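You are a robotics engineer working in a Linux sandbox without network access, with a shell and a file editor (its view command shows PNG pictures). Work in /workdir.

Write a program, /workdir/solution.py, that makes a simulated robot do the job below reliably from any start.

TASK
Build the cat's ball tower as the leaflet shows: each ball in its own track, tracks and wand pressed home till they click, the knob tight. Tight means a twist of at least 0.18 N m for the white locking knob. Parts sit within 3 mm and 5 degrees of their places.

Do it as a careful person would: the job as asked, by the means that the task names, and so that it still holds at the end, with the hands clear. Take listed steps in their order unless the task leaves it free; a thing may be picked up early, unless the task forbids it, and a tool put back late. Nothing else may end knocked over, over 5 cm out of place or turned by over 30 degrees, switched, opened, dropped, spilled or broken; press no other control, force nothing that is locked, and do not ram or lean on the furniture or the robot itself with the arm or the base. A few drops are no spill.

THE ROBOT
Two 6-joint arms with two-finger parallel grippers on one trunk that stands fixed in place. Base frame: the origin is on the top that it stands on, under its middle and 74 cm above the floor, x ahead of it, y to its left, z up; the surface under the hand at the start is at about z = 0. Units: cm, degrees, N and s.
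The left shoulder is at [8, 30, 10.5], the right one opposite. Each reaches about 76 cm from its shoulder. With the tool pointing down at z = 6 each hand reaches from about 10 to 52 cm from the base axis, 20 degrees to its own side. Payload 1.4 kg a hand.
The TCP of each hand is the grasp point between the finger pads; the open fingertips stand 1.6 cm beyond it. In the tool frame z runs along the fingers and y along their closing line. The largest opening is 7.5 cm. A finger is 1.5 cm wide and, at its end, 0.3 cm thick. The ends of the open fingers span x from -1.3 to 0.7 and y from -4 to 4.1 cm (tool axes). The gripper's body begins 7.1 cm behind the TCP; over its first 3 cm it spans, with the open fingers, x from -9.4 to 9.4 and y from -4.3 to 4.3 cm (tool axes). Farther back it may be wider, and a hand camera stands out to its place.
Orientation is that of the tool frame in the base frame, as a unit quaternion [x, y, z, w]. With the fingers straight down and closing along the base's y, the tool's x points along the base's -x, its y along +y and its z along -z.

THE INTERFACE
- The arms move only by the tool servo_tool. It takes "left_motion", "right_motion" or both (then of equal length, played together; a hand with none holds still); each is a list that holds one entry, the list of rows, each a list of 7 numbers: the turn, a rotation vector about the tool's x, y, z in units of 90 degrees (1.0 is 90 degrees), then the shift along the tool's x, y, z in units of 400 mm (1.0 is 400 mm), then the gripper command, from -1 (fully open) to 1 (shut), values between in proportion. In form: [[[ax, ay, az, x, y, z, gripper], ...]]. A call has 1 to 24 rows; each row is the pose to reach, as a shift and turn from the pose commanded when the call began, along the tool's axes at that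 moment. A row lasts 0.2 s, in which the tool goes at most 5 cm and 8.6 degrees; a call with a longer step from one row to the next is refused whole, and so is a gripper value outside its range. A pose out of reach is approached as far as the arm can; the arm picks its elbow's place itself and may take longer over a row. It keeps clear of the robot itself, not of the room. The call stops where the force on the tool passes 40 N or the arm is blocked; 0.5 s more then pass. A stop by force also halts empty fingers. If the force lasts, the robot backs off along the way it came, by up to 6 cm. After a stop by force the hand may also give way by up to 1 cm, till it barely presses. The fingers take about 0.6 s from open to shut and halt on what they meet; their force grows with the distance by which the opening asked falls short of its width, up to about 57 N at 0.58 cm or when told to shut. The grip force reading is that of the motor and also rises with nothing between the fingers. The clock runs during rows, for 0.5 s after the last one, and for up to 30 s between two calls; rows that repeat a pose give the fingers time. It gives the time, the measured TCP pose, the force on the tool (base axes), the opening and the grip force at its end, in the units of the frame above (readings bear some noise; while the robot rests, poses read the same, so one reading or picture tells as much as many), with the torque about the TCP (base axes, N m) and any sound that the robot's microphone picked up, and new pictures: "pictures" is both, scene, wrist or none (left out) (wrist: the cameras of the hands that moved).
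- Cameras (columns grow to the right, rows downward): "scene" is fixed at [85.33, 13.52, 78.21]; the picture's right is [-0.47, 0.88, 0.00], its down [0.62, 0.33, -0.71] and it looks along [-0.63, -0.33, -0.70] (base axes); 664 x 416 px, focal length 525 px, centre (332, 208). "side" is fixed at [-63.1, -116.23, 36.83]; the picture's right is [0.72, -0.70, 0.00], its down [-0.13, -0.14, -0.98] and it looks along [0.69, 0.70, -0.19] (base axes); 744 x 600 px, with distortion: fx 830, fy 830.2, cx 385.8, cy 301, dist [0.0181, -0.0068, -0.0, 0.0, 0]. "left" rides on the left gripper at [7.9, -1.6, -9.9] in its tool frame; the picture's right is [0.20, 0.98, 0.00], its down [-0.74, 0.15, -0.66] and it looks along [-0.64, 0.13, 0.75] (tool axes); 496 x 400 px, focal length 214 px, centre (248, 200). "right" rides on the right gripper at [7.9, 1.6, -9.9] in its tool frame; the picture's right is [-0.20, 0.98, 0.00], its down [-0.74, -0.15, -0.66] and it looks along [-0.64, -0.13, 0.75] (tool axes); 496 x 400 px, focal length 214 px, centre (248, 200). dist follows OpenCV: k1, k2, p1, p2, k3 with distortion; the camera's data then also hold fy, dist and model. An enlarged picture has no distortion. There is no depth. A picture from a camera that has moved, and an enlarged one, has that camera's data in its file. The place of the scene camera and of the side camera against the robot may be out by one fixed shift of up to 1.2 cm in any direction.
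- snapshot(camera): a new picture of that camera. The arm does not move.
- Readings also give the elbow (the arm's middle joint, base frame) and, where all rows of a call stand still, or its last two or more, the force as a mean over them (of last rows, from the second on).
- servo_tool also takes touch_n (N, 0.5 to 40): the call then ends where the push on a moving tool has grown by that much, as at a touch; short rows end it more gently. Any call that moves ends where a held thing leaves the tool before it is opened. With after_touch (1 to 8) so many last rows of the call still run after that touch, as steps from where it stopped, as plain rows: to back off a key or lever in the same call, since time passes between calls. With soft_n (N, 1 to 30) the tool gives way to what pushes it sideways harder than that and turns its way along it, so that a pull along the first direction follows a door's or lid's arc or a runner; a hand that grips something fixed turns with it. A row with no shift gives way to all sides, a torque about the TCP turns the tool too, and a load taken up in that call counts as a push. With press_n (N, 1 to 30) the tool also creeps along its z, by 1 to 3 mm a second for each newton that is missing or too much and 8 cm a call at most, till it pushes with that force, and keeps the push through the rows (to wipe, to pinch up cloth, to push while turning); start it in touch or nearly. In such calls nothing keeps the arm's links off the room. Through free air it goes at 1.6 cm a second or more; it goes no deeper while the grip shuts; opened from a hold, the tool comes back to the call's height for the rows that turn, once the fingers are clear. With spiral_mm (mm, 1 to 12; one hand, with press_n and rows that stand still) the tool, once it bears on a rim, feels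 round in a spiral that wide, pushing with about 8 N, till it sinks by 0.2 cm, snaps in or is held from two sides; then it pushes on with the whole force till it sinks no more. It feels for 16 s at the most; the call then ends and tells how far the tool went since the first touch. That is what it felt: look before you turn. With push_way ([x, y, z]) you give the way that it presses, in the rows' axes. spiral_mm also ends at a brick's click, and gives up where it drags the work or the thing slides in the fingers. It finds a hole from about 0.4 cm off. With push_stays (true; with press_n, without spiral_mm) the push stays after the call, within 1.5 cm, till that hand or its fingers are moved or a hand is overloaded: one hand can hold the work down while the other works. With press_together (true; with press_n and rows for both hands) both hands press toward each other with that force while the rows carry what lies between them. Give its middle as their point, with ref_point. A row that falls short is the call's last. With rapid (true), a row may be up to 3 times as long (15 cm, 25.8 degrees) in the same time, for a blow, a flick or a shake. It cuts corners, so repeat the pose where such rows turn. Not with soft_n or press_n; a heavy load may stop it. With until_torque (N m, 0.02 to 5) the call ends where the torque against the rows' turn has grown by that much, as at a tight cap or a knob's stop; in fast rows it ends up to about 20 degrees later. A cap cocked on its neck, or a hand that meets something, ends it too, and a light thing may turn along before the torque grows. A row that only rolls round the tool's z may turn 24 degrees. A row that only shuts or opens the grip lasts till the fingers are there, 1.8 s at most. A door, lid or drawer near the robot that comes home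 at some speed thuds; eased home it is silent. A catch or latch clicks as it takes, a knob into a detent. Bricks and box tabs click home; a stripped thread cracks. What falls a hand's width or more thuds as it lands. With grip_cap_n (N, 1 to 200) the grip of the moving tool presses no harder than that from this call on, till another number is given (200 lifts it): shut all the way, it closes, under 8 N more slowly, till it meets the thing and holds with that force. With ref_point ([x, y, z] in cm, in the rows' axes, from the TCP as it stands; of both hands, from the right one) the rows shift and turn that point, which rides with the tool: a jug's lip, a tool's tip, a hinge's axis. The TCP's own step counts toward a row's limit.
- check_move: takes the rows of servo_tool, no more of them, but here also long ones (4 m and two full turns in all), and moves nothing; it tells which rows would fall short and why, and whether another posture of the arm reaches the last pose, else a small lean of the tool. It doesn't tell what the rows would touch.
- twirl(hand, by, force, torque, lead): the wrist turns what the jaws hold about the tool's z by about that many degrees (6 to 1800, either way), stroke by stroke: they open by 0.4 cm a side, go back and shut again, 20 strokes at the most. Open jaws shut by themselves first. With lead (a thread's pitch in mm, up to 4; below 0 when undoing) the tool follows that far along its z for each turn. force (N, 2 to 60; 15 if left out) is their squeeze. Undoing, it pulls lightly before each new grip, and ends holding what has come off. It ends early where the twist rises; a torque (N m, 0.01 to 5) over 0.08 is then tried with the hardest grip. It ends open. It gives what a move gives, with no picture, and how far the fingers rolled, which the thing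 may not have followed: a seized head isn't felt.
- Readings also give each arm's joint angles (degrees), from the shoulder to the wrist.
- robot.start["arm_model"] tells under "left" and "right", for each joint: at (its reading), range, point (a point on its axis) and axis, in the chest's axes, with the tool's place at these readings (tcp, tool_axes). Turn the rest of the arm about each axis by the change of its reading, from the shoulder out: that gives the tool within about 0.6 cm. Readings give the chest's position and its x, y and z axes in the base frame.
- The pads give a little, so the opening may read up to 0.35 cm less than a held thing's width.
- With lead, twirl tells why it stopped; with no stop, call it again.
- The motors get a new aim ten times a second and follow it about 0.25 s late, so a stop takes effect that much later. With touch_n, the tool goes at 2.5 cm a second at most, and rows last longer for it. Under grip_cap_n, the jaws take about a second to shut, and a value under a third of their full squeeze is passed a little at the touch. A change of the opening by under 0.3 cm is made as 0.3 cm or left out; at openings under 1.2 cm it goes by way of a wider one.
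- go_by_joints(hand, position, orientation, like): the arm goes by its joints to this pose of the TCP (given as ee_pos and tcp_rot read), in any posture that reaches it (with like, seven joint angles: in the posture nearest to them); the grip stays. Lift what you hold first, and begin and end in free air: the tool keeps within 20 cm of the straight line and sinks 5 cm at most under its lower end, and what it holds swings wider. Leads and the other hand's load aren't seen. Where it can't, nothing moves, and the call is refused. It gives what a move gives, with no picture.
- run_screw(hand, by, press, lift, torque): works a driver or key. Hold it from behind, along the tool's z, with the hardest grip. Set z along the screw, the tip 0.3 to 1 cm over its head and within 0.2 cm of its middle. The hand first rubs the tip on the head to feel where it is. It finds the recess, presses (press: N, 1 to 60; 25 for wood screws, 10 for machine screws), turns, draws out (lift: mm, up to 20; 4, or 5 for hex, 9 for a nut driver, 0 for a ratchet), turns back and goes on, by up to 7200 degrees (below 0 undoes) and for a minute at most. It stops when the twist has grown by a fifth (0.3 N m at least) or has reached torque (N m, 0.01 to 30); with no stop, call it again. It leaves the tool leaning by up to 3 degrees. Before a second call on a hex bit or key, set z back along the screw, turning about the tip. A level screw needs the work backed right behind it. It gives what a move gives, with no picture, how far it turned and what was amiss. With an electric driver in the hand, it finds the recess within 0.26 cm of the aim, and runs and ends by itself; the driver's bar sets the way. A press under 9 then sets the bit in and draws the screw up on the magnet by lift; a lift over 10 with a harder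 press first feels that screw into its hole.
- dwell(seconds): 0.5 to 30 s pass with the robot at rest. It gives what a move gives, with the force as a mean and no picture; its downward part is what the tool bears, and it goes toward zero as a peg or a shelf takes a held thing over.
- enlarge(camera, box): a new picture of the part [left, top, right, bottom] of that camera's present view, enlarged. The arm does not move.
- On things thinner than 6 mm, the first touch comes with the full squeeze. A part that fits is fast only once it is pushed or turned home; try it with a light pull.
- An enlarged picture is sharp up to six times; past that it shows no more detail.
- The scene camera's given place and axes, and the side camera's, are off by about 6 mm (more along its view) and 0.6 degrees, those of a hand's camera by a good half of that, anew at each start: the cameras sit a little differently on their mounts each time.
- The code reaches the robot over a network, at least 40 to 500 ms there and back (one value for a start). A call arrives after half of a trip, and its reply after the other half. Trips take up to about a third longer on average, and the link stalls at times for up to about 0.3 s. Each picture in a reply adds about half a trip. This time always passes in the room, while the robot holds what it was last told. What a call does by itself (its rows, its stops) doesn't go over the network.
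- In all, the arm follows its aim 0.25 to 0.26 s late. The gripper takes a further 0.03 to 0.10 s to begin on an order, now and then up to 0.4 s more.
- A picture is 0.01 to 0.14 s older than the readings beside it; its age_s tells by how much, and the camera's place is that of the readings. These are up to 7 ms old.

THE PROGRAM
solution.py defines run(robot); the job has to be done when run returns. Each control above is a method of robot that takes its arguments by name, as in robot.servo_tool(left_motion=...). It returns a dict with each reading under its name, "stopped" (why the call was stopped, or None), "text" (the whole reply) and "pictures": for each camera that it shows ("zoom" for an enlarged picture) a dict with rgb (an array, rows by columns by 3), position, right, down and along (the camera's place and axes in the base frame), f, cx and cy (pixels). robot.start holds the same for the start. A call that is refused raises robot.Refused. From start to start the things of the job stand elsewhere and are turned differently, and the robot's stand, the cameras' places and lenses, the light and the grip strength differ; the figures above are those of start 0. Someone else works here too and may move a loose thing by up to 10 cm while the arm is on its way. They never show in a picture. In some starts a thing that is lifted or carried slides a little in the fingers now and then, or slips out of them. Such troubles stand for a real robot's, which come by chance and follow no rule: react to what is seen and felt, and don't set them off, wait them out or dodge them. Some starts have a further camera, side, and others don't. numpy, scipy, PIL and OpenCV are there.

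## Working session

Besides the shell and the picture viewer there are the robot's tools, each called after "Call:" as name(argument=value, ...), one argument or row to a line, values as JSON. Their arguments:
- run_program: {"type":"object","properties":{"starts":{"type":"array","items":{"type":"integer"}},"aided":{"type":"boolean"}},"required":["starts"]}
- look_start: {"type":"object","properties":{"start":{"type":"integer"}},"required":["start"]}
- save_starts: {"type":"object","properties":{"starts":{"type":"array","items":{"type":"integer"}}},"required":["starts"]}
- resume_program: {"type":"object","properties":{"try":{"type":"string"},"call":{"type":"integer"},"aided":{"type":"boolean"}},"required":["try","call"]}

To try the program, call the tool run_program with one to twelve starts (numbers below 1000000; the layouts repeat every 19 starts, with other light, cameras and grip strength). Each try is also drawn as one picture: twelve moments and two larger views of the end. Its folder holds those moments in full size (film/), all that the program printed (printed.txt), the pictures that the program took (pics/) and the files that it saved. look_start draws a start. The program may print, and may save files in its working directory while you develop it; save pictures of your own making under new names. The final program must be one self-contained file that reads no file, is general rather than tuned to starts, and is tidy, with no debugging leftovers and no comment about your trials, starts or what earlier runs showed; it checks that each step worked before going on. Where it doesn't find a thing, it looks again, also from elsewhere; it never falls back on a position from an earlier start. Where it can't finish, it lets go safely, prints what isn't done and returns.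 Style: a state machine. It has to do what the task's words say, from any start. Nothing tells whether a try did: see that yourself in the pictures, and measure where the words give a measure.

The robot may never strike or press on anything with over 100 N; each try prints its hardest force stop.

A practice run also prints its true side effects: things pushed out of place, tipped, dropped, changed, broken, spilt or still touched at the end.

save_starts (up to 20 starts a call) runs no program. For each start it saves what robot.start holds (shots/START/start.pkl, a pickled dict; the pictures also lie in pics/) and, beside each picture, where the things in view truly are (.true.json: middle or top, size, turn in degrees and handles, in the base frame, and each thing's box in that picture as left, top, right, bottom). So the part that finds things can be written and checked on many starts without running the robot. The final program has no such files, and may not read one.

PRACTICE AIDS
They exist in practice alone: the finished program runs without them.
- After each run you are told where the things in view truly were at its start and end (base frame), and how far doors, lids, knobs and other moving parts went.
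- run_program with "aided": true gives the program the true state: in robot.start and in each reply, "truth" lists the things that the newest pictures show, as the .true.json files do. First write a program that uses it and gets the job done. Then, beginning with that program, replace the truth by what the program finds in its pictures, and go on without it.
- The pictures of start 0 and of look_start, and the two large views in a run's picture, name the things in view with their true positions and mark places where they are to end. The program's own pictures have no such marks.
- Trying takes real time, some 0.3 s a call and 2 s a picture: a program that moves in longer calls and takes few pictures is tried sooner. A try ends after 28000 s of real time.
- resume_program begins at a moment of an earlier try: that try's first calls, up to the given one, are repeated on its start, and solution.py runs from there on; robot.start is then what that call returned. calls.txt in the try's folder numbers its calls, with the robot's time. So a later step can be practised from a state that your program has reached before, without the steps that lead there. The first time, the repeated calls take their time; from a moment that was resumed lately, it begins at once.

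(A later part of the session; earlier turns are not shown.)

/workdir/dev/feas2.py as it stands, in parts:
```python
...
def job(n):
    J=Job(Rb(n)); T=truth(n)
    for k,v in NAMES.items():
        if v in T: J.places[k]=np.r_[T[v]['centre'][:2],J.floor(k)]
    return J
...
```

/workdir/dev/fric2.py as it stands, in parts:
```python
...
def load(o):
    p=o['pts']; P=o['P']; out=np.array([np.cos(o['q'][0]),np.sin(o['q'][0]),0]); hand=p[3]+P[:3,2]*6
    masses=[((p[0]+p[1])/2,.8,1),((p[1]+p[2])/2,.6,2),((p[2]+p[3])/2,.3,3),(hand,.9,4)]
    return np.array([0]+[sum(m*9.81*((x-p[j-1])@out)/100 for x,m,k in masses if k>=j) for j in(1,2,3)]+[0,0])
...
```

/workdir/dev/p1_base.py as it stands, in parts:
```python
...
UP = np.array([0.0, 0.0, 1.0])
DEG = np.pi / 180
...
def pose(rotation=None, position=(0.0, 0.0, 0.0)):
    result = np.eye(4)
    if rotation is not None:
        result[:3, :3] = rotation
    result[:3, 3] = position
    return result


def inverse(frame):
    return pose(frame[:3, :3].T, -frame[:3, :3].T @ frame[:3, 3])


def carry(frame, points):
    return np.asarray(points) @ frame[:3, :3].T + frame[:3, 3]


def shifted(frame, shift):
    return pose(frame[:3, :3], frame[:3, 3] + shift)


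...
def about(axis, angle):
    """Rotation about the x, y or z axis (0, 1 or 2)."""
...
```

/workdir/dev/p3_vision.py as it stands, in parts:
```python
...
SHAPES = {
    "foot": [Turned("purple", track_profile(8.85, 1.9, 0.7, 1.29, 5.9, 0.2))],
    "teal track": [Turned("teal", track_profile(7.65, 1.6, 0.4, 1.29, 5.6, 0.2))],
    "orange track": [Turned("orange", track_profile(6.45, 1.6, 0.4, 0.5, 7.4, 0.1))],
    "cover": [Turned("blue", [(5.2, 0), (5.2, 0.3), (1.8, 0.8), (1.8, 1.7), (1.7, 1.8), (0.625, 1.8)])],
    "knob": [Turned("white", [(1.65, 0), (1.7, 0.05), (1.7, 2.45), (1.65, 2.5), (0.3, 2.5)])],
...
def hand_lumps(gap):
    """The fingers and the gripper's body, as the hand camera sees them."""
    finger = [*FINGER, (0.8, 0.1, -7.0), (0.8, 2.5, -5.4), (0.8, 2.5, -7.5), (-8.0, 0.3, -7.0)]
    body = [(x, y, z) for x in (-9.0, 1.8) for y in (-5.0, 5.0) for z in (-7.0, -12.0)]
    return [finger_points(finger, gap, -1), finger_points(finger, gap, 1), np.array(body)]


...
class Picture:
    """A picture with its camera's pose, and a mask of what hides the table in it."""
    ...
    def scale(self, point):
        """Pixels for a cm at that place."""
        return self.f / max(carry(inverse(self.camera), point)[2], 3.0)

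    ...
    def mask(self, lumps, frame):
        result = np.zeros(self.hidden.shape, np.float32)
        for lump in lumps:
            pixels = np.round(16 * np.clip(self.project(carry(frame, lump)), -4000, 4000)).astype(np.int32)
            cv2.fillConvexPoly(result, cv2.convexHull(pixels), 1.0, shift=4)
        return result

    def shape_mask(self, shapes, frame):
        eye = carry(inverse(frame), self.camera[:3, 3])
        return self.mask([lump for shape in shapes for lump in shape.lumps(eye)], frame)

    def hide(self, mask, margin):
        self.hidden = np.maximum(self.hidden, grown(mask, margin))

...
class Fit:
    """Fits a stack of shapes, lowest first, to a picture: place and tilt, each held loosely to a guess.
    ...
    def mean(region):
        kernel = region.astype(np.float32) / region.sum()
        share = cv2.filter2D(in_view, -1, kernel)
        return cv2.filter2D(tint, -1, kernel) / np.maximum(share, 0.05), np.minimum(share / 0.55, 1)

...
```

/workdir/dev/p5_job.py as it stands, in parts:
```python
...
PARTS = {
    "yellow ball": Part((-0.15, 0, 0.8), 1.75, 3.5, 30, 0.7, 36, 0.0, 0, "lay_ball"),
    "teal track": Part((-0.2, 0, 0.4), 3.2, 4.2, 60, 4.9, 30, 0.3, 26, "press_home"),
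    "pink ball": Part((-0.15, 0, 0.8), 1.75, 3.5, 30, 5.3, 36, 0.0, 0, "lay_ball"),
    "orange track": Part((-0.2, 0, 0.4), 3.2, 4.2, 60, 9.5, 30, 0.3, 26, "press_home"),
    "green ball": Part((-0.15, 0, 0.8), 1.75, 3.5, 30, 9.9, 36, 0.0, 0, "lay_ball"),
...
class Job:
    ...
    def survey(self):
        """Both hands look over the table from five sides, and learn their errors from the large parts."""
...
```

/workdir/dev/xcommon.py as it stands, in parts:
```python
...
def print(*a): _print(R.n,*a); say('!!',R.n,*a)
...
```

```bash
cd /workdir/dev; cat > vis2.py <<'EOF'
exec(open('feas2.py').read().split("if __name__")[0])
J=job(6); name='teal track'; J.name=name
rows=[]
for f in sorted(glob.glob('/workdir/runs/02[89]_*/check.pkl')+glob.glob('/workdir/runs/03*/check.pkl')):
    C=pickle.load(open(f,'rb'))
    for n in sorted(C):
        c=pickle.loads(C[n])
        if c['state']=='insert' and c['job']['name']==name: break
    else: continue
    hand=c['hand']; mount=c['arms'][hand]['mount']; held=c['job']['held']; lean0=c['job']['lean']
    d=c['start']['pictures'][hand]; d['rgb']=np.zeros((400,496,3),np.uint8); pic=Picture(d)
    out=[]
    for lean in (0,6,12,18,24,30):
        pads=pose(None,PARTS[name].pad)
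        H=pads@pose(about(1,(lean*DEG-lean0)))@inverse(pads)@held
        cs=[]
        for lift in (3.0,1.3):
            place=np.array([0,0,4.9+lift]); P=pose(None,place)@inverse(H)
            pic.camera=P@mount; pic.hidden[:]=0
            pic.hide(pic.shape_mask(SHAPES[name],pose(None,place)),0.2*pic.scale(place))
            F=Fit.__new__(Fit); F.picture=pic; F.shapes=SHAPES['foot']; F.riders=(); F.frame=pose(); F.scale=10; F.survey()
            cs.append(len(F.points))
        out.append(min(cs))
    P=inverse(held)@mount
    rows.append((out[0],f.split('/')[-2],hand,round(lean0/DEG),out,'cam',P[:3,3].round(1),'tilt',np.degrees(held[:2,2]).round(1),'f %.0f cy %.0f'%(pic.f,pic.centre[1]), 'pitch %.1f'%np.degrees(np.arccos(mount[2,2]))))
rows.sort(key=lambda r:r[0])
for r in rows[:8]+rows[-3:]: print(*r[1:])
print(np.median([r[4] for r in rows],0),np.min([r[4] for r in rows],0))
EOF
python vis2.py
```

```text
034_start7017 right 0 [0, 5, 11, 13, 15, 15] cam [-4.7 -5.1 12.8] tilt [ 0.4 -0.1] f 214 cy 200 pitch 41.2
029_start103 left 0 [56, 54, 55, 51, 50, 49] cam [-6.5 -4.1 13.3] tilt [-0.1 -0. ] f 214 cy 200 pitch 41.0
033_start7011 right 0 [56, 53, 52, 48, 51, 47] cam [-3.4 -6.9 12.6] tilt [-0.1  0.2] f 214 cy 200 pitch 41.0
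034_start7016 left 0 [63, 59, 57, 52, 49, 51] cam [-7.2 -2.5 13.2] tilt [0.2 0. ] f 214 cy 200 pitch 41.0
034_start7013 left 6 [65, 56, 52, 47, 48, 45] cam [-6.4 -5.7 12.2] tilt [-5.6  0. ] f 214 cy 200 pitch 41.0
028_start103 left 0 [68, 60, 57, 53, 52, 53] cam [-6.7 -4.  13.3] tilt [-0.3  0. ] f 214 cy 200 pitch 41.0
034_start7014 right 2 [76, 64, 61, 55, 53, 56] cam [-5.1 -6.4 13. ] tilt [-2.1  0.2] f 214 cy 200 pitch 41.1
028_start117 right 2 [96, 76, 69, 65, 66, 73] cam [-4.8 -6.9 13.1] tilt [-2.2  0.1] f 214 cy 200 pitch 41.0
029_start120 right 0 [156, 144, 116, 109, 114, 142] cam [-5.4 -6.8 13.6] tilt [0.3 0.1] f 214 cy 200 pitch 41.0
032_start3403 left 4 [175, 174, 140, 123, 132, 169] cam [-7.2 -6.4 13.1] tilt [-4.1 -0.3] f 214 cy 200 pitch 41.1
034_start7019 left 0 [175, 179, 140, 120, 127, 168] cam [-7.6 -4.6 13.8] tilt [0.1 0.1] f 214 cy 200 pitch 40.9
[133.5  98.   86.   81.   88.5 102. ] [ 0  5 11 13 15 15]
```

```bash
cd /workdir/dev; cat > vis3.py <<'EOF'
exec(open('feas2.py').read().split("if __name__")[0])
np.set_printoptions(precision=2)
name='teal track'; rows=[]
for f in sorted(glob.glob('/workdir/runs/02[89]_*/check.pkl')+glob.glob('/workdir/runs/03*/check.pkl')):
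    C=pickle.load(open(f,'rb'))
    for n in sorted(C):
        c=pickle.loads(C[n])
        if c['state']=='insert' and c['job']['name']==name: break
    else: continue
    hand=c['hand']; A=c['arms'][hand]; mount=A['mount']; held=c['job']['held']
    d=c['start']['pictures'][hand]; d['rgb']=np.zeros((400,496,3),np.uint8); pic=Picture(d)
    res=[]
    for dx,side,lift in ((0,0,3.0),(0,0,1.3),(-0.35,0,1.3),(0,4,5.5),(0,-4,5.5)):
        H=shifted(held,[dx,0,0]); place=np.array([0,0,4.9+lift]); P=pose(None,place)@inverse(H); foot=side*P[:3,1]*[1,1,0]
        pic.camera=P@mount; pic.hidden[:]=0
        pic.hide(pic.shape_mask(SHAPES[name],pose(None,place)),0.2*pic.scale(place)); pic.hide(pic.mask(hand_lumps(4.1),P),4)
        F=Fit.__new__(Fit); F.picture=pic; F.shapes=SHAPES['foot']; F.riders=(); F.frame=pose(None,foot); F.scale=10; F.survey()
        res.append((len(F.points),round(float((pic.shape_mask(F.shapes,F.frame)*(1-pic.hidden)).sum()/pic.scale(foot)**2),1)))
    rows.append((res[1][0],f.split('/')[-2],'mount',mount[:3,3]-A['given_mount'][:3,3],'hub',carry(held,3.2*UP),res))
rows.sort(key=lambda r:r[0])
for r in rows[:6]+rows[len(rows)//2:][:1]+rows[-1:]: print(*r[1:])
print('mount sd',np.std([r[3] for r in rows],0),'hub mean',np.mean([r[5] for r in rows],0),'sd',np.std([r[5] for r in rows],0))
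EOF
python vis3.py
```

```text
034_start7017 mount [-1.2  -0.27  0.86] hub [-0.13 -0.06  0.42] [(0, 0.8), (5, 2.8), (29, 10.3), (67, 28.6), (62, 13.3)]
029_start103 mount [-0.48 -0.09  0.21] hub [-0.05 -0.04  0.36] [(56, 21.9), (64, 24.4), (108, 34.7), (129, 29.1), (93, 57.4)]
033_start7011 mount [-0.48 -0.19  0.86] hub [-0.11 -0.    0.32] [(56, 21.9), (66, 24.7), (108, 35.5), (86, 54.7), (131, 29.6)]
034_start7013 mount [-0.43  0.07  0.76] hub [-0.08 -0.04  0.64] [(56, 24.3), (66, 26.7), (89, 40.7), (89, 46.4), (69, 48.8)]
034_start7016 mount [-0.38  0.19  0.26] hub [-0.1   0.11  0.31] [(63, 22.5), (67, 25.1), (112, 35.1), (132, 29.6), (93, 57.6)]
028_start103 mount [-0.48 -0.09  0.21] hub [-0.16 -0.05  0.38] [(68, 25.5), (75, 28.1), (121, 37.5), (138, 32.0), (100, 61.2)]
034_start7018 mount [ 0.12 -0.17 -0.24] hub [-0.06  0.01  0.25] [(129, 34.6), (134, 37.1), (152, 40.9), (130, 75.5), (155, 40.3)]
032_start3403 mount [ 0.64  0.15 -0.29] hub [-0.28  0.05  0.34] [(193, 63.0), (197, 60.1), (204, 63.2), (193, 72.3), (173, 104.3)]
mount sd [0.34 0.22 0.35] hub mean [-0.2  -0.    0.37] sd [0.09 0.04 0.17]
```

```bash
cd /workdir/dev; wc -l p1_base.py p3_vision.py p4_arm.py p5_job.py; cat p5_job.py
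```

```text
  167 p1_base.py
  393 p3_vision.py
  232 p4_arm.py
  674 p5_job.py
 1466 total


# ---------------------------------------------------------------- the parts

# pad: the point in the tool frame that takes the part's axis at 'height'. width: what the fingers meet there.
# level: the height of the part's underside in the finished tower. lean: how far the hand may lean, in degrees.
# drop: how far it sinks once it has found its seat. push: the force that it takes. state: the state that fastens it.
Part = namedtuple("Part", "pad height width squeeze level lean drop push state")
PARTS = {
    "yellow ball": Part((-0.15, 0, 0.8), 1.75, 3.5, 30, 0.7, 36, 0.0, 0, "lay_ball"),
    "teal track": Part((-0.2, 0, 0.4), 3.2, 4.2, 60, 4.9, 30, 0.3, 26, "press_home"),
    "pink ball": Part((-0.15, 0, 0.8), 1.75, 3.5, 30, 5.3, 36, 0.0, 0, "lay_ball"),
    "orange track": Part((-0.2, 0, 0.4), 3.2, 4.2, 60, 9.5, 30, 0.3, 26, "press_home"),
    "green ball": Part((-0.15, 0, 0.8), 1.75, 3.5, 30, 9.9, 36, 0.0, 0, "lay_ball"),
    "cover": Part((-0.1, 0, 1.0), 1.45, 3.6, 40, 14.1, 36, 0.4, 0, "lay_cover"),
    "knob": Part((-0.15, 0, 0.6), 1.9, 3.4, 60, 15.9, 40, 0.16, 12, "start_knob"),
    "wand": Part((-0.25, 0, 0.4), 7.8, 2.4, 60, 17.4, 55, 0.5, 20, "press_home"),
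}
CHANNELS = {"yellow ball": 6.8, "pink ball": 5.6, "green ball": 4.4}
TABLE = ((8.0, 44.5), (-74.0, 66.0))
TRAY_FLOOR = 0.4
LOOSE_TOP = 9.8
LEVEL = (0.8, 0.12, 0.25 * DEG)
ASKEW = (1.3, 1.2, 4.5 * DEG)
TIGHT = 0.18
TWIST_MARGIN = 0.15
MOST_SETBACKS = 12

HAND_POINTS = np.array([(x, side * y, z) for side in (-1, 1) for x, y, z in (
    (0.6, 3.0, 1.5), (-0.6, 3.0, 1.3), (0.6, 4.2, -1.5), (-3.0, 3.3, -1.5), (0.7, 5.4, -5.0), (-5.0, 3.5, -4.0), (-9.0, 4.3, -7.0),
    (-7.0, 4.0, -5.5), (-4.0, 3.4, -2.8), (-3.5, 5.0, -5.5), (-6.5, 4.5, -7.0), (1.5, 4.3, -7.1), (-3.5, 0.0, -7.1), (1.5, 0.0, -7.1),
    (5.5, 2.5, -8.0), (9.4, 3.5, -7.5), (9.4, 0.0, -7.5), (10.0, 2.5, -12.0))])


class Trouble(Exception):
    """A step did not work. It names the state that deals with it."""

    def __init__(self, reason, state):
        super().__init__(reason)
        self.state = state


def stack(names):
    """The shapes of the foot and of these parts on it, but for the balls."""
    return SHAPES["foot"] + [shape.raised(PARTS[name].level) for name in names if name not in CHANNELS for shape in SHAPES[name]]


def cage(shapes, frame, margin=0.0):
    """Points round the shapes at their top and bottom."""
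    angles = np.arange(16) * np.pi / 8
    rings = []
    for shape in shapes:
        tiers = [(shape.radius, shape.bottom), (shape.radius, shape.top)] if isinstance(shape, Ball) else shape.profile
        rings += [ring_points(radius + margin, height + k * margin / 2, angles) for radius, height in tiers for k in (-1, 1)]
    return carry(frame, np.vstack(rings))


def collides(points, shapes, place, margin):
    radius, height = np.hypot(*(points[:, :2] - place[:2]).T), points[:, 2] - place[2]
    tiers = np.vstack([[(shape.radius, shape.top)] if isinstance(shape, Ball) else shape.profile for shape in shapes])
    return bool(((radius[:, None] < tiers[:, 0] + margin) & (height[:, None] < tiers[:, 1] + min(margin, 1.2))).any())


# ---------------------------------------------------------------- the job

class Job:
    def __init__(self, robot):
        self.robot = robot
        self.arms = {hand: Arm(robot, hand) for hand in HANDS}
        self.arm = self.arms["right"]
        self.places, self.hints, self.built = {}, {}, []
        self.name = self.held = self.origin = self.fastened = None
        self.lean = self.twist = self.nearer = 0.0
        self.aim, self.tried, self.barred, self.torques = np.zeros(3), [], [], []
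        self.rigour, self.setbacks = dict.fromkeys(SHAPES, 1.0), Counter()

    def run(self):
        state = "survey"
        while state != "done":
            state = self.step(state)

    def step(self, state):
        try:
            return getattr(self, state)()
        except (Trouble, self.robot.Refused) as trouble:
            print(f"{state}: {trouble}")
            self.setbacks[self.name] += 1
            if state == "give_up":
                return "done"
            return getattr(trouble, "state", "let_go") if self.setbacks[self.name] <= MOST_SETBACKS else "give_up"

    # -- the scene

    def shapes(self, name):
        """A thing's shapes; the foot carries all that is built on it."""
        return stack(self.built) if name == "foot" else SHAPES[name]

    def top(self, name):
        return max(shape.top for shape in self.shapes(name))

    def floor(self, name):
        return {"foot": 0.0, "wand": TRAY_FLOOR + 0.3}.get(name, TRAY_FLOOR)

    def missing(self):
        in_hand = [self.name] if self.held is not None else []
        return [name for name in ("foot", *PARTS) if name not in (*self.places, *self.built, *in_hand)]

    def miss(self, name, reason, state):
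        """A thing may just be hard to see in this light, so less is asked of its fits each time that it is missed."""
        self.rigour[name] = max(0.8 * self.rigour[name], 0.5)
        return Trouble(f"the {name} {reason}", state)

    def lose(self, name):
        self.hints[name] = [self.places.pop(name)]
        return self.miss(name, "is not where it was", "search")

    def doubt_places(self):
        """After a knock or a fall any thing may have moved, so each is to be found again."""
        self.hints.update({name: [place] for name, place in self.places.items()})
        self.places.clear()

    def lies_home(self, place):
        """Whether the part, seen at that place, is in its channel or on its seat."""
        offset = place - self.places["foot"] - PARTS[self.name].level * UP
        return abs(np.hypot(*offset[:2]) - CHANNELS.get(self.name, 0.0)) < 1.2 and abs(offset[2]) < 0.9

    def look(self, arm, points=None):
        """A picture in which what the hand holds counts as hiding the rest."""
        picture = arm.look(points)
        if self.held is not None and arm is self.arm:
            self.hide_part(picture, picture.tool @ self.held, 0.4)
        return picture

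    def hide_part(self, picture, frame, margin):
        picture.hide(picture.shape_mask(SHAPES[self.name], frame), margin * picture.scale(frame[:3, 3]))

    def seek(self, picture, name, near=None, within=0.0):
        """Scores and rough places for the thing, from its colour alone, best first: on the table, or near a place."""
        area, floor = (TABLE, self.floor(name)) if near is None else ([(middle - within, middle + within) for middle in near[:2]], near[2])
        shapes = self.shapes(name)
        marks = [shape for shape in shapes if shape.radius > 5][-2:] or shapes[-1:]
        return sorted((found for mark in marks for found in search(picture, mark, floor, area)), key=lambda found: -found[0])

    def seek_on_tower(self, picture):
        return self.seek(picture, self.name, self.places["foot"] + PARTS[self.name].level * UP, CHANNELS.get(self.name, 0.0) + 2)

    def measure(self, arm, picture, name, rough, spread=None, tiers=(0, 3)):
        """The thing's place from the edges of some of its tiers, or None. Large things also show the arm its errors."""
        shapes, riders = self.shapes(name)[slice(*tiers)], self.shapes(name)[tiers[1]:]
        large = shapes[0].radius > 5
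        fit = Fit(picture, shapes, pose(None, rough), spread or ((1.0, 0.7, 2 * DEG) if large else (1.0, 0.3, 0.3 * DEG)), riders)
        support, colour = (0.43, 0.55) if not large else (0.29, 0.42) if name == "foot" else (0.37, 0.55)
        match = min(fit.support / support, fit.colour / np.interp(fit.support, (0.5, 0.8), (colour, 0.28)), 0.25 / fit.doubt)
        if match < (self.rigour[name] if name in self.places else 1.0):
            return None
        seen = inverse(picture.camera) @ fit.frame
        if large and spread is None and fit.tilt_doubt < 0.45 * DEG and fit.support > 0.42:
            arm.learn(fit, self.floor(name), name == "foot")
        height = self.top(name) if name == "foot" else PARTS[name].height
        return carry(picture.camera @ seen, height * UP) - height * UP

    def measure_tower(self, arm, picture, rough, spread=None):
        """The foot's place, or None. Once the knob is on, the cover and the knob stand for the tower."""
        if "knob" not in self.built:
            return self.measure(arm, picture, "foot", rough, spread)
        by_cover = self.measure(arm, picture, "foot", rough, None, (3, 4))
        by_knob = self.measure(arm, picture, "foot", rough if by_cover is None else by_cover, None, (4, 5))
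        return by_cover if by_knob is None else by_knob

    def sight(self, arm, name, guess):
        """The thing's place from an enlarged picture of where it is thought to be, or None."""
        picture = self.look(arm, cage(self.shapes(name), pose(None, guess), 1.5))
        score, rough = self.seek(picture, name, guess, 2.0)[0]
        trials = [(rough, None), (guess, None), (rough, ASKEW)] if score > 0.3 and name != "knob" else [(guess, None)]
        for start, spread in trials:
            place = self.measure_tower(arm, picture, start, spread) if name == "foot" else self.measure(arm, picture, name, start, spread)
            if place is not None:
                return place
        return None

    def compare(self, frame):
        """Measures the part, thought to be at that pose, and the tower. Gives the part's true pose and the fit's support."""
        arm, name, foot = self.arm, self.name, self.places["foot"]
        tower, part = self.shapes("foot"), cage(SHAPES[name], frame, 0.8)
        marks = tower[3:] if name == "wand" else tower[max(len(tower) - 2, 0):]
        picture = arm.look(np.vstack([part, cage(marks, pose(None, foot), 0.6)]))
        close = arm.look(part) if name == "knob" else picture
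        fit = self.fit_part(close, frame)
        seen = inverse(close.tool) @ fit.frame
        self.hide_part(picture, fit.frame, 0.2)
        for spread in (LEVEL, None) if "track" in name else (None,):
            place = self.measure_tower(arm, picture, foot, spread)
            if place is not None:
                self.places["foot"] = place
                return picture.tool @ seen, fit.support
        raise self.lose("foot")

    def fit_part(self, picture, frame):
        """The part's fit near that pose. Where that is poor, a held part may have swung between the pads."""
        fits, pads = [], picture.tool @ pose(None, PARTS[self.name].pad)
        swings = self.held is not None and self.name not in CHANNELS
        for angle in np.radians([0, 6, -6, 13, -13, 21, -21] if swings else [0]):
            guess = pads @ pose(about(1, angle)) @ inverse(pads) @ frame
            fits.append(Fit(picture, SHAPES[self.name], guess, (0.4, 0.4, 0.1 * DEG if self.name in CHANNELS else 2 * DEG)))
            if fits[-1].support > (0.48 if SHAPES[self.name][0].radius > 5 else 0.6):
                break
        return max(fits, key=lambda fit: fit.support)

    def inspect(self):
        """Measures the held part and the tower. Gives the part's offset from its seat."""
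        self.check_hold()
        frame, support = self.compare(self.arm.frame @ self.held)
        if support > (0.45 if self.name in CHANNELS else 0.25 * self.rigour[self.name]):
            self.held = inverse(self.arm.frame) @ shifted(frame, self.nearer * self.sight_line(frame))
        elif self.name not in CHANNELS:
            raise self.miss(self.name, "is not seen in the fingers", "let_go")
        return carry(self.arm.frame, self.held[:3, 3]) - self.seat(self.arm, self.name)

    def sight_line(self, frame):
        return unit((self.arm.frame @ self.arm.mount)[:3, 3] - frame[:3, 3])

    def holding(self):
        return -0.55 < self.arm.gap - PARTS[self.name].width < 0.25

    def check_hold(self):
        if not self.holding():
            raise Trouble(f"the {self.name} is not in the fingers", "let_go")

    # -- getting about

    def envelope(self, arm, frame):
        points = HAND_POINTS
        if self.held is not None and arm is self.arm:
            points = np.vstack([points, cage(SHAPES[self.name], self.held)[::2], self.held[:3, 3]])
        return carry(frame, points)

    def obstructed(self, points, margin, spare=()):
        return any(collides(points, self.shapes(name), place, margin) for name, place in self.places.items() if name not in spare)

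    def over_tower(self, points):
        """Whether the points clear the tower, even if it has been pushed a good way or bears the missing part."""
        tower = stack(self.built + [name for name in self.missing() if name == self.name])
        if "foot" in self.places:
            return not collides(points, tower, self.places["foot"], 8.0)
        return points[:, 2].min() > tower[-1].top + 1.2

    def travel(self, arm, goal, **options):
        """Up, over everything, and down to the goal."""
        start = arm.frame
        if np.linalg.norm(start[:2, 3] - goal[:2, 3]) < 2.5 and angle_between(start[:3, 2], goal[:3, 2]) < 12 * DEG:
            return arm.go(goal, 1.5, **options)
        for height in max(start[2, 3], goal[2, 3]) + np.arange(0, 30, 1.5):
            tops = [arm.leaned(shifted(frame, (height - frame[2, 3]) * UP)) for frame in (start, goal)]
            across = arm.line(*tops, 2.5)
            swept = np.vstack([self.envelope(arm, frame) for frame in [tops[0], *across]])
            if swept[:, 2].min() > LOOSE_TOP + 0.8 and self.over_tower(swept):
                across = [arm.leaned(frame) for frame in across]
                return arm.follow(arm.line(start, tops[0], 1.8) + across + arm.line(tops[1], goal, 1.8), **options)
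        raise Trouble("there is no clear way for the hand", "give_up")

    def lookout(self, arm, position, twist=0.0):
        """A pose to look from, over that position and clear of all things."""
        frame = arm.link.aimed(np.r_[position[:2], 16.5], 4 * DEG, twist)
        while not (self.envelope(arm, frame)[:, 2].min() > LOOSE_TOP + 0.8 and self.over_tower(self.envelope(arm, frame))):
            frame = shifted(frame, UP)
        return arm.leaned(frame)

    def vantage(self, place):
        """The hand and the lookout that have the best view of a place; a free hand sees more."""
        options = []
        for arm in self.arms.values():
            for twist in np.radians([0, 45, -45, 90, -90]):
                for back in (2, 7, 13, 20, 28):
                    position = place - ring_points(back, 0.0, arm.link.heading(place) + twist)
                    if 13 < arm.link.radius(position) < 44 and position[0] < TABLE[0][1] - 4:
                        facing = arm.link.heading(place) + twist - arm.link.heading(position)
                        frame = self.lookout(arm, position, facing)
                        ray = carry(inverse(frame @ arm.mount), place)
                        cost = angle_between(ray, (0, -0.35, 1)) / DEG + np.linalg.norm(ray) + abs(facing) / DEG / 12
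< truncated lines 286-359 >
...twist < 52 * DEG and all(
                    arm.ease(self.hold_pose(arm, "knob", self.seat(arm, "knob") + lift * UP, lean, sign * (twist + 5 * DEG))) > 2
                    for lift in (0.0, 1.5)):
                twist += 5 * DEG
            limits.append(sign * twist)
        return limits

    # -- states: finding things

    def survey(self):
        """Both hands look over the table from five sides, and learn their errors from the large parts."""
        sightings = {}
        for arm in self.arms.values():
            sign, pictures = (1 if arm.hand == "left" else -1), []
            for heading in sign * np.radians([-56, -28, 0, 28, 56]):
                self.travel(arm, self.lookout(arm, arm.link.point(heading, 21, 0)))
                pictures.append(self.robot.snapshot(camera=arm.hand)["pictures"][arm.hand])
            arm.find_mount([Picture(data) for data in (*pictures, self.robot.start["pictures"][arm.hand])])
            self.park(arm)
            pictures = [arm.picture(data) for data in pictures]
            for name in sorted(self.missing(), key=lambda name: -SHAPES[name][0].radius):
                for picture in pictures:
                    arm.locate(picture)
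                    score, rough = self.seek(picture, name)[0]
                    distance = np.linalg.norm(rough - picture.camera[:3, 3])
                    if score > 0.35 and distance < 55:
                        place = None if name == "knob" else self.measure(arm, picture, name, rough)
                        sightings.setdefault(name, []).append((place is not None, score - distance / 100, tuple(rough if place is None else place)))
        for name, found in sightings.items():
            found.sort(reverse=True)
            self.hints[name] = [np.array(place) for _, _, place in found[:4]]
            if found[0][0]:
                self.places[name] = self.hints[name][0]
        return "search"

    def places_to_search(self):
        """Where things were last seen, then where the scene camera suspects them, then all over the table."""
        for name in self.missing():
            yield from (hint for hint in self.hints.get(name, []) if name in self.missing())
        if self.missing():
            picture = Picture(self.robot.snapshot(camera="scene")["pictures"]["scene"])
            for name in self.missing():
                yield from (hint for score, hint in self.seek(picture, name) if score > 0.3 and name in self.missing())
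        for x, order in ((17, 1), (35, -1)):
            yield from (np.array([x, y, 0.0]) for y in np.arange(-66, 67, 14.5)[::order] if self.missing())

    def search(self):
        for arm, frame in filter(None, map(self.vantage, self.places_to_search())):
            self.make_room(arm)
            self.travel(arm, frame)
            picture = self.look(arm)
            for name in self.missing():
                on_tower = self.seek_on_tower(picture)[:1] if name == self.name and "foot" in self.places else []
                for score, rough in on_tower + self.seek(picture, name):
                    if name not in self.places and score > 0.33 and np.linalg.norm(rough - picture.camera[:3, 3]) < 45:
                        place = self.sight(arm, name, rough)
                        if place is not None:
                            self.places[name] = place
        for name in {"foot", self.name} & set(self.missing()):
            raise Trouble(f"the {name} can't be found", "give_up")
        return "choose" if self.held is None else "carry_over"

    # -- states: fetching a part

    def choose(self):
        self.name = next((name for name in PARTS if name not in self.built), None)
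        if self.name is None:
            return "finish"
        if {"foot", self.name} & set(self.missing()):
            return "search"
        if not self.lies_home(self.places[self.name]):
            self.fastened = None
        elif self.name in CHANNELS or self.fastened == self.name and (self.name != "knob" or self.knob_tight()):
            del self.places[self.name]
            self.built.append(self.name)
            return "choose"
        plan = self.plan(self.name)
        if plan is None:
            raise Trouble(f"no hand can bring the {self.name} to the tower", "give_up")
        hand, self.lean, self.twist = plan
        self.arm, self.aim = self.arms[hand], np.zeros(3)
        self.make_room(self.arm)
        return "approach"

    def approach(self):
        """Comes down over the part in stages, looking at each."""
        arm, name = self.arm, self.name
        opening = min(PARTS[name].width + 2.6, WIDE_OPEN)
        clear = self.approach_height(name)
        for lift, tolerance in ((clear + 3, 3.5), (clear, 0.8), (0.0, 0.6)):
            last = self.places[name]
            goal = shifted(self.hold_pose(arm, name, last, self.lean, self.twist), lift * UP)
            if lift > clear:
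                self.travel(arm, arm.leaned(goal), opening=opening)
            elif not arm.settle(goal, 0.8, 0.2):
                self.barred.append((name, goal[:3, 1]))
                arm.rise(clear + 3 - lift)
                self.doubt_places()
                raise Trouble(f"something is in the way to the {name}", "search")
            place = self.sight(arm, name, last)
            if place is None:
                arm.rise(clear + 3 - lift)
                raise self.lose(name)
            self.places[name] = place
            if np.linalg.norm(place[:2] - last[:2]) > tolerance / self.rigour[name]:
                arm.rise(clear + 3 - lift)
                raise self.miss(name, "has moved", "choose")
        return "grasp"

    def grasp(self):
        arm, name = self.arm, self.name
        self.origin, self.nearer, self.tried = self.places.pop(name), 0.0, []
        self.take(self.origin)
        if self.fastened == name:
            return "regrip_knob"
        arm.go(shifted(arm.frame, 2.5 * UP), 0.7)
        self.check_hold()
        self.twist = self.sweep(arm, self.lean)[1] if name == "knob" else 0.0
        return "carry_over"

    def take(self, place):
        """Shuts the fingers on the part, which stands between them at that place."""
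        arm, part = self.arm, PARTS[self.name]
        goal = self.hold_pose(arm, self.name, place, self.lean, self.twist)
        if np.linalg.norm(goal[:3, 3] - arm.frame[:3, 3]) > 0.15:
            arm.settle(goal, 0.5, 0.15)
        self.held = inverse(arm.frame) @ pose(None, place)
        self.held[1, 3] -= carry(self.held, part.height * UP)[1]
        arm.grip(0.0, 6, grip_cap_n=part.squeeze)
        if not self.holding():
            self.barred.append((self.name, goal[:3, 1]))
            raise Trouble(f"the fingers have missed the {self.name}", "let_go")

    def carry_over(self):
        arm = self.arm
        self.make_room(arm)
        self.travel(arm, arm.leaned(self.over_seat(self.top("foot") + 2.0 - PARTS[self.name].level)))
        if np.hypot(*self.inspect()[:2]) > 2.5:
            raise Trouble(f"the {self.name} is not yet over its seat", "carry_over")
        return "align"

    def align(self):
        entry, self.aim = self.entry_height(self.name), self.likely_seat()
        for lift in (1.0, 0.45, 0.35, 0.35):
            self.arm.settle(self.over_seat(entry + lift), 0.5, 0.12)
            if np.hypot(*(self.inspect() - self.aim)[:2]) < (0.3 if self.name in CHANNELS else 0.18) and lift < 1:
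                break
        return "lay_ball" if self.name in CHANNELS else "insert"

    # -- states: putting it in

    def lower(self, lift, pace):
        self.arm.go(self.over_seat(lift), pace, touching=True)
        self.check_hold()

    def retry(self, reason):
        """Lifts the part off the tower again."""
        self.arm.settle(self.over_seat(self.entry_height(self.name) + 0.8), 0.4, 0.3)
        return Trouble(reason, "align")

    def lay_ball(self):
        self.lower(0.4, 0.5)
        return "release"

    def likely_seat(self):
        """Where the seat most likely is, from where it is seen: each spot that was tried in vain counts against it."""
        spots = np.mgrid[-0.39:0.4:0.03, -0.39:0.4:0.03, 0:1].reshape(3, -1).T
        chance = np.exp(-0.5 * (spots ** 2).sum(1) / 0.1 ** 2)
        for spot in self.tried:
            chance *= 1 - 0.6 * np.exp(-0.5 * ((spots - spot)[:, :2] ** 2).sum(1) / 0.07 ** 2)
        return spots[chance.argmax()]

    def insert(self):
        """Sets the part down lightly, again and again, till it drops into its seat. A drift on the way down is allowed for."""
        arm, part, entry, drift = self.arm, PARTS[self.name], self.entry_height(self.name), np.zeros(3)
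        arm.heard.clear()
        for _ in range(16):
            self.lower(entry - part.drop - 0.35, 0.15)
            offset = self.inspect()
            frame = arm.frame @ self.held
            ray = self.sight_line(frame)
            if offset[2] - self.nearer * ray[2] < entry - part.drop and np.hypot(*offset[:2]) < 0.9:
                self.tried.append(offset)
                self.aim = np.clip(offset, -0.15, 0.15) * [1, 1, 0]
                return part.state
            drift[:2] += 0.3 * np.clip(offset - self.aim - drift, -0.3, 0.3)[:2]
            if self.name == "wand":
                # Its tip rests on the knob. That tells what a picture of so thin a thing tells badly: its distance.
                step = np.clip(self.nearer + 0.8 * (entry - offset[2]) / ray[2], -0.2, 0.5) - self.nearer
                self.nearer, offset = self.nearer + step, offset + step * ray
                self.held = inverse(arm.frame) @ shifted(frame, step * ray)
            self.tried.append(offset)
            self.aim = self.likely_seat() - drift
            arm.settle(self.over_seat(entry + 0.35), 0.3, 0.1)
        raise self.retry(f"the {self.name} does not find its seat")

    def press_home(self):
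        self.lower(-0.1, 0.15)
        if not self.arm.heard:
            self.arm.bear_down(PARTS[self.name].push + 10)
        if not any("snap" in sound or "click" in sound for sound in self.arm.heard):
            raise self.retry(f"the {self.name} did not click")
        return "release"

    def lay_cover(self):
        self.lower(-0.15, 0.25)
        if self.inspect()[2] > 0.3:
            raise self.retry("the cover does not lie on the track")
        self.arm.relax()
        return "release"

    def start_knob(self):
        self.torques = []
        self.stroke()
        offset = self.inspect()
        if offset[2] > 0.84 or np.hypot(*offset[:2]) > 0.3:
            raise self.retry("the knob has not taken the thread")
        self.note_fastened()
        return "regrip_knob"

    def knob_twist(self):
        """The twist that the knob has stood: the torque over that of free turning, in the mean of the last two readings."""
        return np.mean(self.torques[-2:]) - np.median(self.torques) if len(self.torques) > 3 else 0.0

    def knob_tight(self):
        return self.knob_twist() >= TIGHT + TWIST_MARGIN

    def stroke(self):
        """Turns the knob clockwise as far as the hand can, or till it is tight, and holds the tower down meanwhile."""
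        arm = self.arm
        frames = arm.orbit(carry(arm.frame, self.held[:3, 3]), self.sweep(arm, self.lean)[0] - self.twist, 3.5 * DEG)
        while frames and not self.knob_tight():
            count = 1 if self.knob_twist() > TIGHT / 3 else 3
            arm.follow(frames[:count], touching=True, force=9 + 20 * np.clip(self.knob_twist(), 0, 0.3))
            del frames[:count]
            self.torques.append(arm.moment[2])
        arm.relax()

    def regrip_knob(self):
        arm = self.arm
        height = carry(arm.frame, self.held[:3, 3])[2]
        self.open_hand(1.5)
        self.lean = next((lean for lean in np.radians(range(16, 41, 2)) if np.ptp(self.sweep(arm, lean)) > 95 * DEG), self.lean)
        self.twist = self.sweep(arm, self.lean)[1]
        place = np.r_[self.places["foot"][:2], height]
        arm.go(self.hold_pose(arm, "knob", place, self.lean, self.twist), 3.0)
        frame, support = self.compare(pose(None, place))
        if support < 0.25 * self.rigour["knob"] or np.linalg.norm(frame[:2, 3] - self.places["foot"][:2]) > 0.4:
            raise self.miss("knob", "is not on its stud", "let_go")
        self.take(frame[:3, 3])
        return "screw_knob"

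    def screw_knob(self):
        self.stroke()
        if self.knob_tight():
            print(f"The knob is tight: it stood {self.knob_twist():.2f} N m.")
            return "release"
        if len(self.torques) > 400:
            raise Trouble("the knob does not get tight", "give_up")
        return "regrip_knob"

    def note_fastened(self):
        self.fastened, self.hints[self.name] = self.name, [self.seat(self.arm, self.name)]

    def open_hand(self, play):
        self.held = None
        self.arm.grip(PARTS[self.name].width + play)

    def release(self):
        self.note_fastened()
        self.open_hand(0.8 if self.name in CHANNELS else 1.5)
        self.arm.rise(self.approach_height(self.name) + 1 if self.name in CHANNELS else 2.0)
        return "verify"

    def in_place(self):
        arm, name, foot = self.arm, self.name, self.places["foot"]
        if name in CHANNELS:
            score, place = self.seek_on_tower(self.look(arm, cage(self.shapes("foot")[-1:], pose(None, foot), 1.0)))[0]
            return score > 0.35 and self.lies_home(place)
        frame, support = self.compare(pose(None, self.seat(arm, name)))
        misfit, ray = frame[:3, 3] - self.seat(arm, name), self.sight_line(frame)
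        misfit -= 0.6 * (misfit @ ray) * ray
        return support > 0.25 and np.linalg.norm(misfit) < 0.35 and angle_between(frame[:3, 2], UP) < 4 * DEG

    def verify(self):
        if not self.in_place():
            raise Trouble(f"the {self.name} is not seen in its place", "search")
        self.built.append(self.name)
        return "choose"

    # -- states: ending

    def let_go(self):
        """Sets down what the hand still holds, and goes clear."""
        arm = self.arm
        if self.held is not None:
            if not self.holding():
                self.doubt_places()
            elif self.fastened != self.name:
                self.travel(arm, arm.leaned(self.upright_at(self.origin + 3 * UP)))
                arm.go(self.upright_at(self.origin - 0.5 * UP), 0.3, touch_n=6)
            self.hints[self.name] = [carry(arm.frame, self.held[:3, 3]) * [1, 1, 0], self.origin]
            self.open_hand(1.5)
        arm.rise(4.0)
        return "choose"

    def finish(self):
        for arm in self.arms.values():
            self.park(arm)
        print("The ball tower is built.")
        return "done"

    def give_up(self):
        print("Not done:", ", ".join(name for name in PARTS if name not in self.built))
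        self.let_go()
        for arm in self.arms.values():
            self.park(arm)
        return "done"


def run(robot):
    Job(robot).run()
```

```bash
cd /workdir/dev; cat p1_base.py; cat mk.sh; cat sub.py
```

```text
"""Builds the cat's ball tower with two soft arms and their hand cameras.

The job is a state machine (class Job, at the end). Below it lie the arm (kinematics,
friction compensation, self-calibration), the planner (which hand, how far it leans) and
the vision (colour search, then an edge fit of each part's known turned profile).
Lengths are in cm. Angles are in radians unless they are called degrees.
"""
from collections import Counter, namedtuple

import cv2
import numpy as np
from scipy.spatial.transform import Rotation

UP = np.array([0.0, 0.0, 1.0])
DEG = np.pi / 180
HANDS = ("left", "right")
WIDE_OPEN = 7.5


# ---------------------------------------------------------------- geometry

def turn(vector):
    return Rotation.from_rotvec(vector).as_matrix()


def turn_of(matrix):
    return Rotation.from_matrix(matrix).as_rotvec()


def pose(rotation=None, position=(0.0, 0.0, 0.0)):
    result = np.eye(4)
    if rotation is not None:
        result[:3, :3] = rotation
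    result[:3, 3] = position
    return result


def inverse(frame):
    return pose(frame[:3, :3].T, -frame[:3, :3].T @ frame[:3, 3])


def carry(frame, points):
    return np.asarray(points) @ frame[:3, :3].T + frame[:3, 3]


def shifted(frame, shift):
    return pose(frame[:3, :3], frame[:3, 3] + shift)


def unit(vector):
    vector = np.asarray(vector, float)
    return vector / np.maximum(np.linalg.norm(vector, axis=-1, keepdims=True), 1e-9)


def swing(source, target):
    """The smallest rotation that takes one direction to another."""
    axis = np.cross(source, target)
    return turn(unit(axis) * np.arctan2(np.linalg.norm(axis), np.dot(source, target)))


def angle_between(first, second):
    return float(np.arccos(np.clip(np.dot(unit(first), unit(second)), -1, 1)))


def about(axis, angle):
    """Rotation about the x, y or z axis (0, 1 or 2)."""
    c, s = np.cos(angle), np.sin(angle)
    i, j = (axis + 1) % 3, (axis + 2) % 3
    result = np.eye(3)
    result[i, i], result[i, j], result[j, i], result[j, j] = c, -s, s, c
    return result


FINGERS_DOWN = np.diag([-1.0, 1.0, -1.0])


def attitude(heading, lean):
    """Fingers down, their tips leaning towards the heading, their closing line level."""
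    return about(2, heading) @ about(1, -lean) @ FINGERS_DOWN


# ---------------------------------------------------------------- kinematics

class Linkage:
    """Closed-form kinematics. Joints: yaw, shoulder, elbow, wrist pitch, side tilt, roll."""

    def __init__(self, model, chest):
        at, limits = np.radians(model["at"]), np.radians(model["range"])
        points, axes = np.array(model["point"]) + chest, np.array(model["axis"])
        self.base = points[0, :2]
        self.shoulder_out = np.linalg.norm(points[1, :2] - self.base)
        self.shoulder_up = points[1, 2]
        self.upper = np.linalg.norm(points[3] - points[1])
        self.fore = np.linalg.norm(points[4] - points[3])
        self.crook = at[1] + at[3] - np.arccos((points[4, 2] - points[3, 2]) / self.fore)
        centre = points[6] + axes[6] * np.dot(points[5] - points[6], axes[6])
        self.drop = np.linalg.norm(centre - points[4])
        self.tool = np.array(model["tool_axes"]) @ (np.array(model["tcp"]) + chest - centre)
        side = (limits[5, 1] - limits[5, 0]) / 2
        self.low = np.array([-140 * DEG, limits[1, 0], self.crook, limits[4, 0], -side, limits[6, 0]])
        self.high = np.array([140 * DEG, limits[1, 1], limits[3, 1], limits[4, 1], side, limits[6, 1]])

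    def chain(self, q):
        """Shoulder, elbow, wrist and wrist centre, and the tool's pose."""
        out = np.array([np.cos(q[0]), np.sin(q[0]), 0.0])
        points = [np.r_[self.base, self.shoulder_up] + self.shoulder_out * out]
        slopes = (q[1], q[1] + q[2] - self.crook, q[1] + q[2] + q[3])
        for length, slope in zip((self.upper, self.fore, self.drop), slopes):
            points.append(points[-1] + length * (np.sin(slope) * out + np.cos(slope) * UP))
        rotation = (about(2, q[0]) @ about(1, slopes[2] - np.pi) @ about(0, q[4])
                    @ FINGERS_DOWN @ about(2, q[5]))
        return np.array(points), pose(rotation, points[-1] + rotation @ self.tool)

    def forward(self, q):
        return self.chain(q)[1]

    def solve(self, frame):
        """Joints for a tool pose. Beyond the reach the elbow comes out below its limit."""
        centre = frame[:3, 3] - frame[:3, :3] @ self.tool
        offset = centre[:2] - self.base
        yaw = np.arctan2(offset[1], offset[0])
        local = about(2, -yaw) @ frame[:3, :3] @ FINGERS_DOWN
        pitch = np.arctan2(local[0, 2], local[2, 2])
        side = -np.arcsin(np.clip(local[1, 2], -1, 1))
        roll = -np.arctan2(local[1, 0], local[1, 1])
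        out = np.hypot(*offset) + self.drop * np.sin(pitch) - self.shoulder_out
        up = centre[2] + self.drop * np.cos(pitch) - self.shoulder_up
        cosine = (out ** 2 + up ** 2 - self.upper ** 2 - self.fore ** 2) / (2 * self.upper * self.fore)
        bend = np.arccos(max(cosine, -1)) if cosine <= 1 else -np.sqrt(cosine - 1)
        shoulder = np.arctan2(out, up) - np.arctan2(self.fore * np.sin(bend), self.upper + self.fore * np.cos(bend))
        elbow = bend + self.crook
        return np.array([yaw, shoulder, elbow, np.pi + pitch - shoulder - elbow, side, roll])

    def slack(self, q):
        """Distance from the nearest joint limit; a nearly straight elbow counts as one."""
        return min(np.min(q - self.low), np.min(self.high - q), (q[2] - self.crook - 14 * DEG) / 2)

    def jacobian(self, q):
        """Shift and turn of the tool (base axes) for each joint."""
        points, frame = self.chain(q)
        across = np.array([-np.sin(q[0]), np.cos(q[0]), 0.0])
        side = np.cross(across, unit(points[2] - points[3]))
        axes = np.array([UP, across, across, across, side, frame[:3, 2]])
        pivots = np.array([np.r_[self.base, 0.0], *points, points[3]])
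        return np.vstack([np.cross(axes, frame[:3, 3] - pivots).T, axes.T])

    def levers(self, q):
        """The lever of the hand's weight about each joint."""
        slopes = self.jacobian(q)
        return np.cross(slopes[3:, 5], 15 * UP) @ slopes[3:] - slopes[2]

    def dead_band(self, q):
        """How far friction lets each joint trail its command. The shoulder's grows with its load."""
        return np.radians([0.35, max(0.04 * self.levers(q)[1], 0.2), 0.95, 0.78, 0.62, 0.58])

    def heading(self, position):
        return np.arctan2(position[1] - self.base[1], position[0] - self.base[0])

    def radius(self, position):
        return np.hypot(position[1] - self.base[1], position[0] - self.base[0])

    def point(self, heading, radius, height):
        return np.r_[self.base + radius * np.array([np.cos(heading), np.sin(heading)]), height]

    def aimed(self, position, lean, twist=0.0):
        """A tool pose that leans away from the arm's base, twisted about the vertical."""
        return pose(attitude(self.heading(position) + twist, lean), position)
cd /workdir/dev; cat p1_base.py p3_vision.py p4_arm.py p5_job.py xlog.py xdebug.py > ../solution.py
if [ -n "$2" ]; then python -c "
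import pickle,base64
print('RESUME=',base64.b64encode(pickle.load(open('../runs/$2/check.pkl','rb'))[$3]));print('RESUME_N=$3')" >> ../solution.py; else echo "RESUME=None" >> ../solution.py; fi
cat $1 >> ../solution.py; python -m py_compile ../solution.py
def sub(fn,pairs):
    t=open(fn).read()
    for a,b in pairs:
        assert t.count(a)==1,(fn,t.count(a),a)
        t=t.replace(a,b)
    open(fn,'w').write(t)
```

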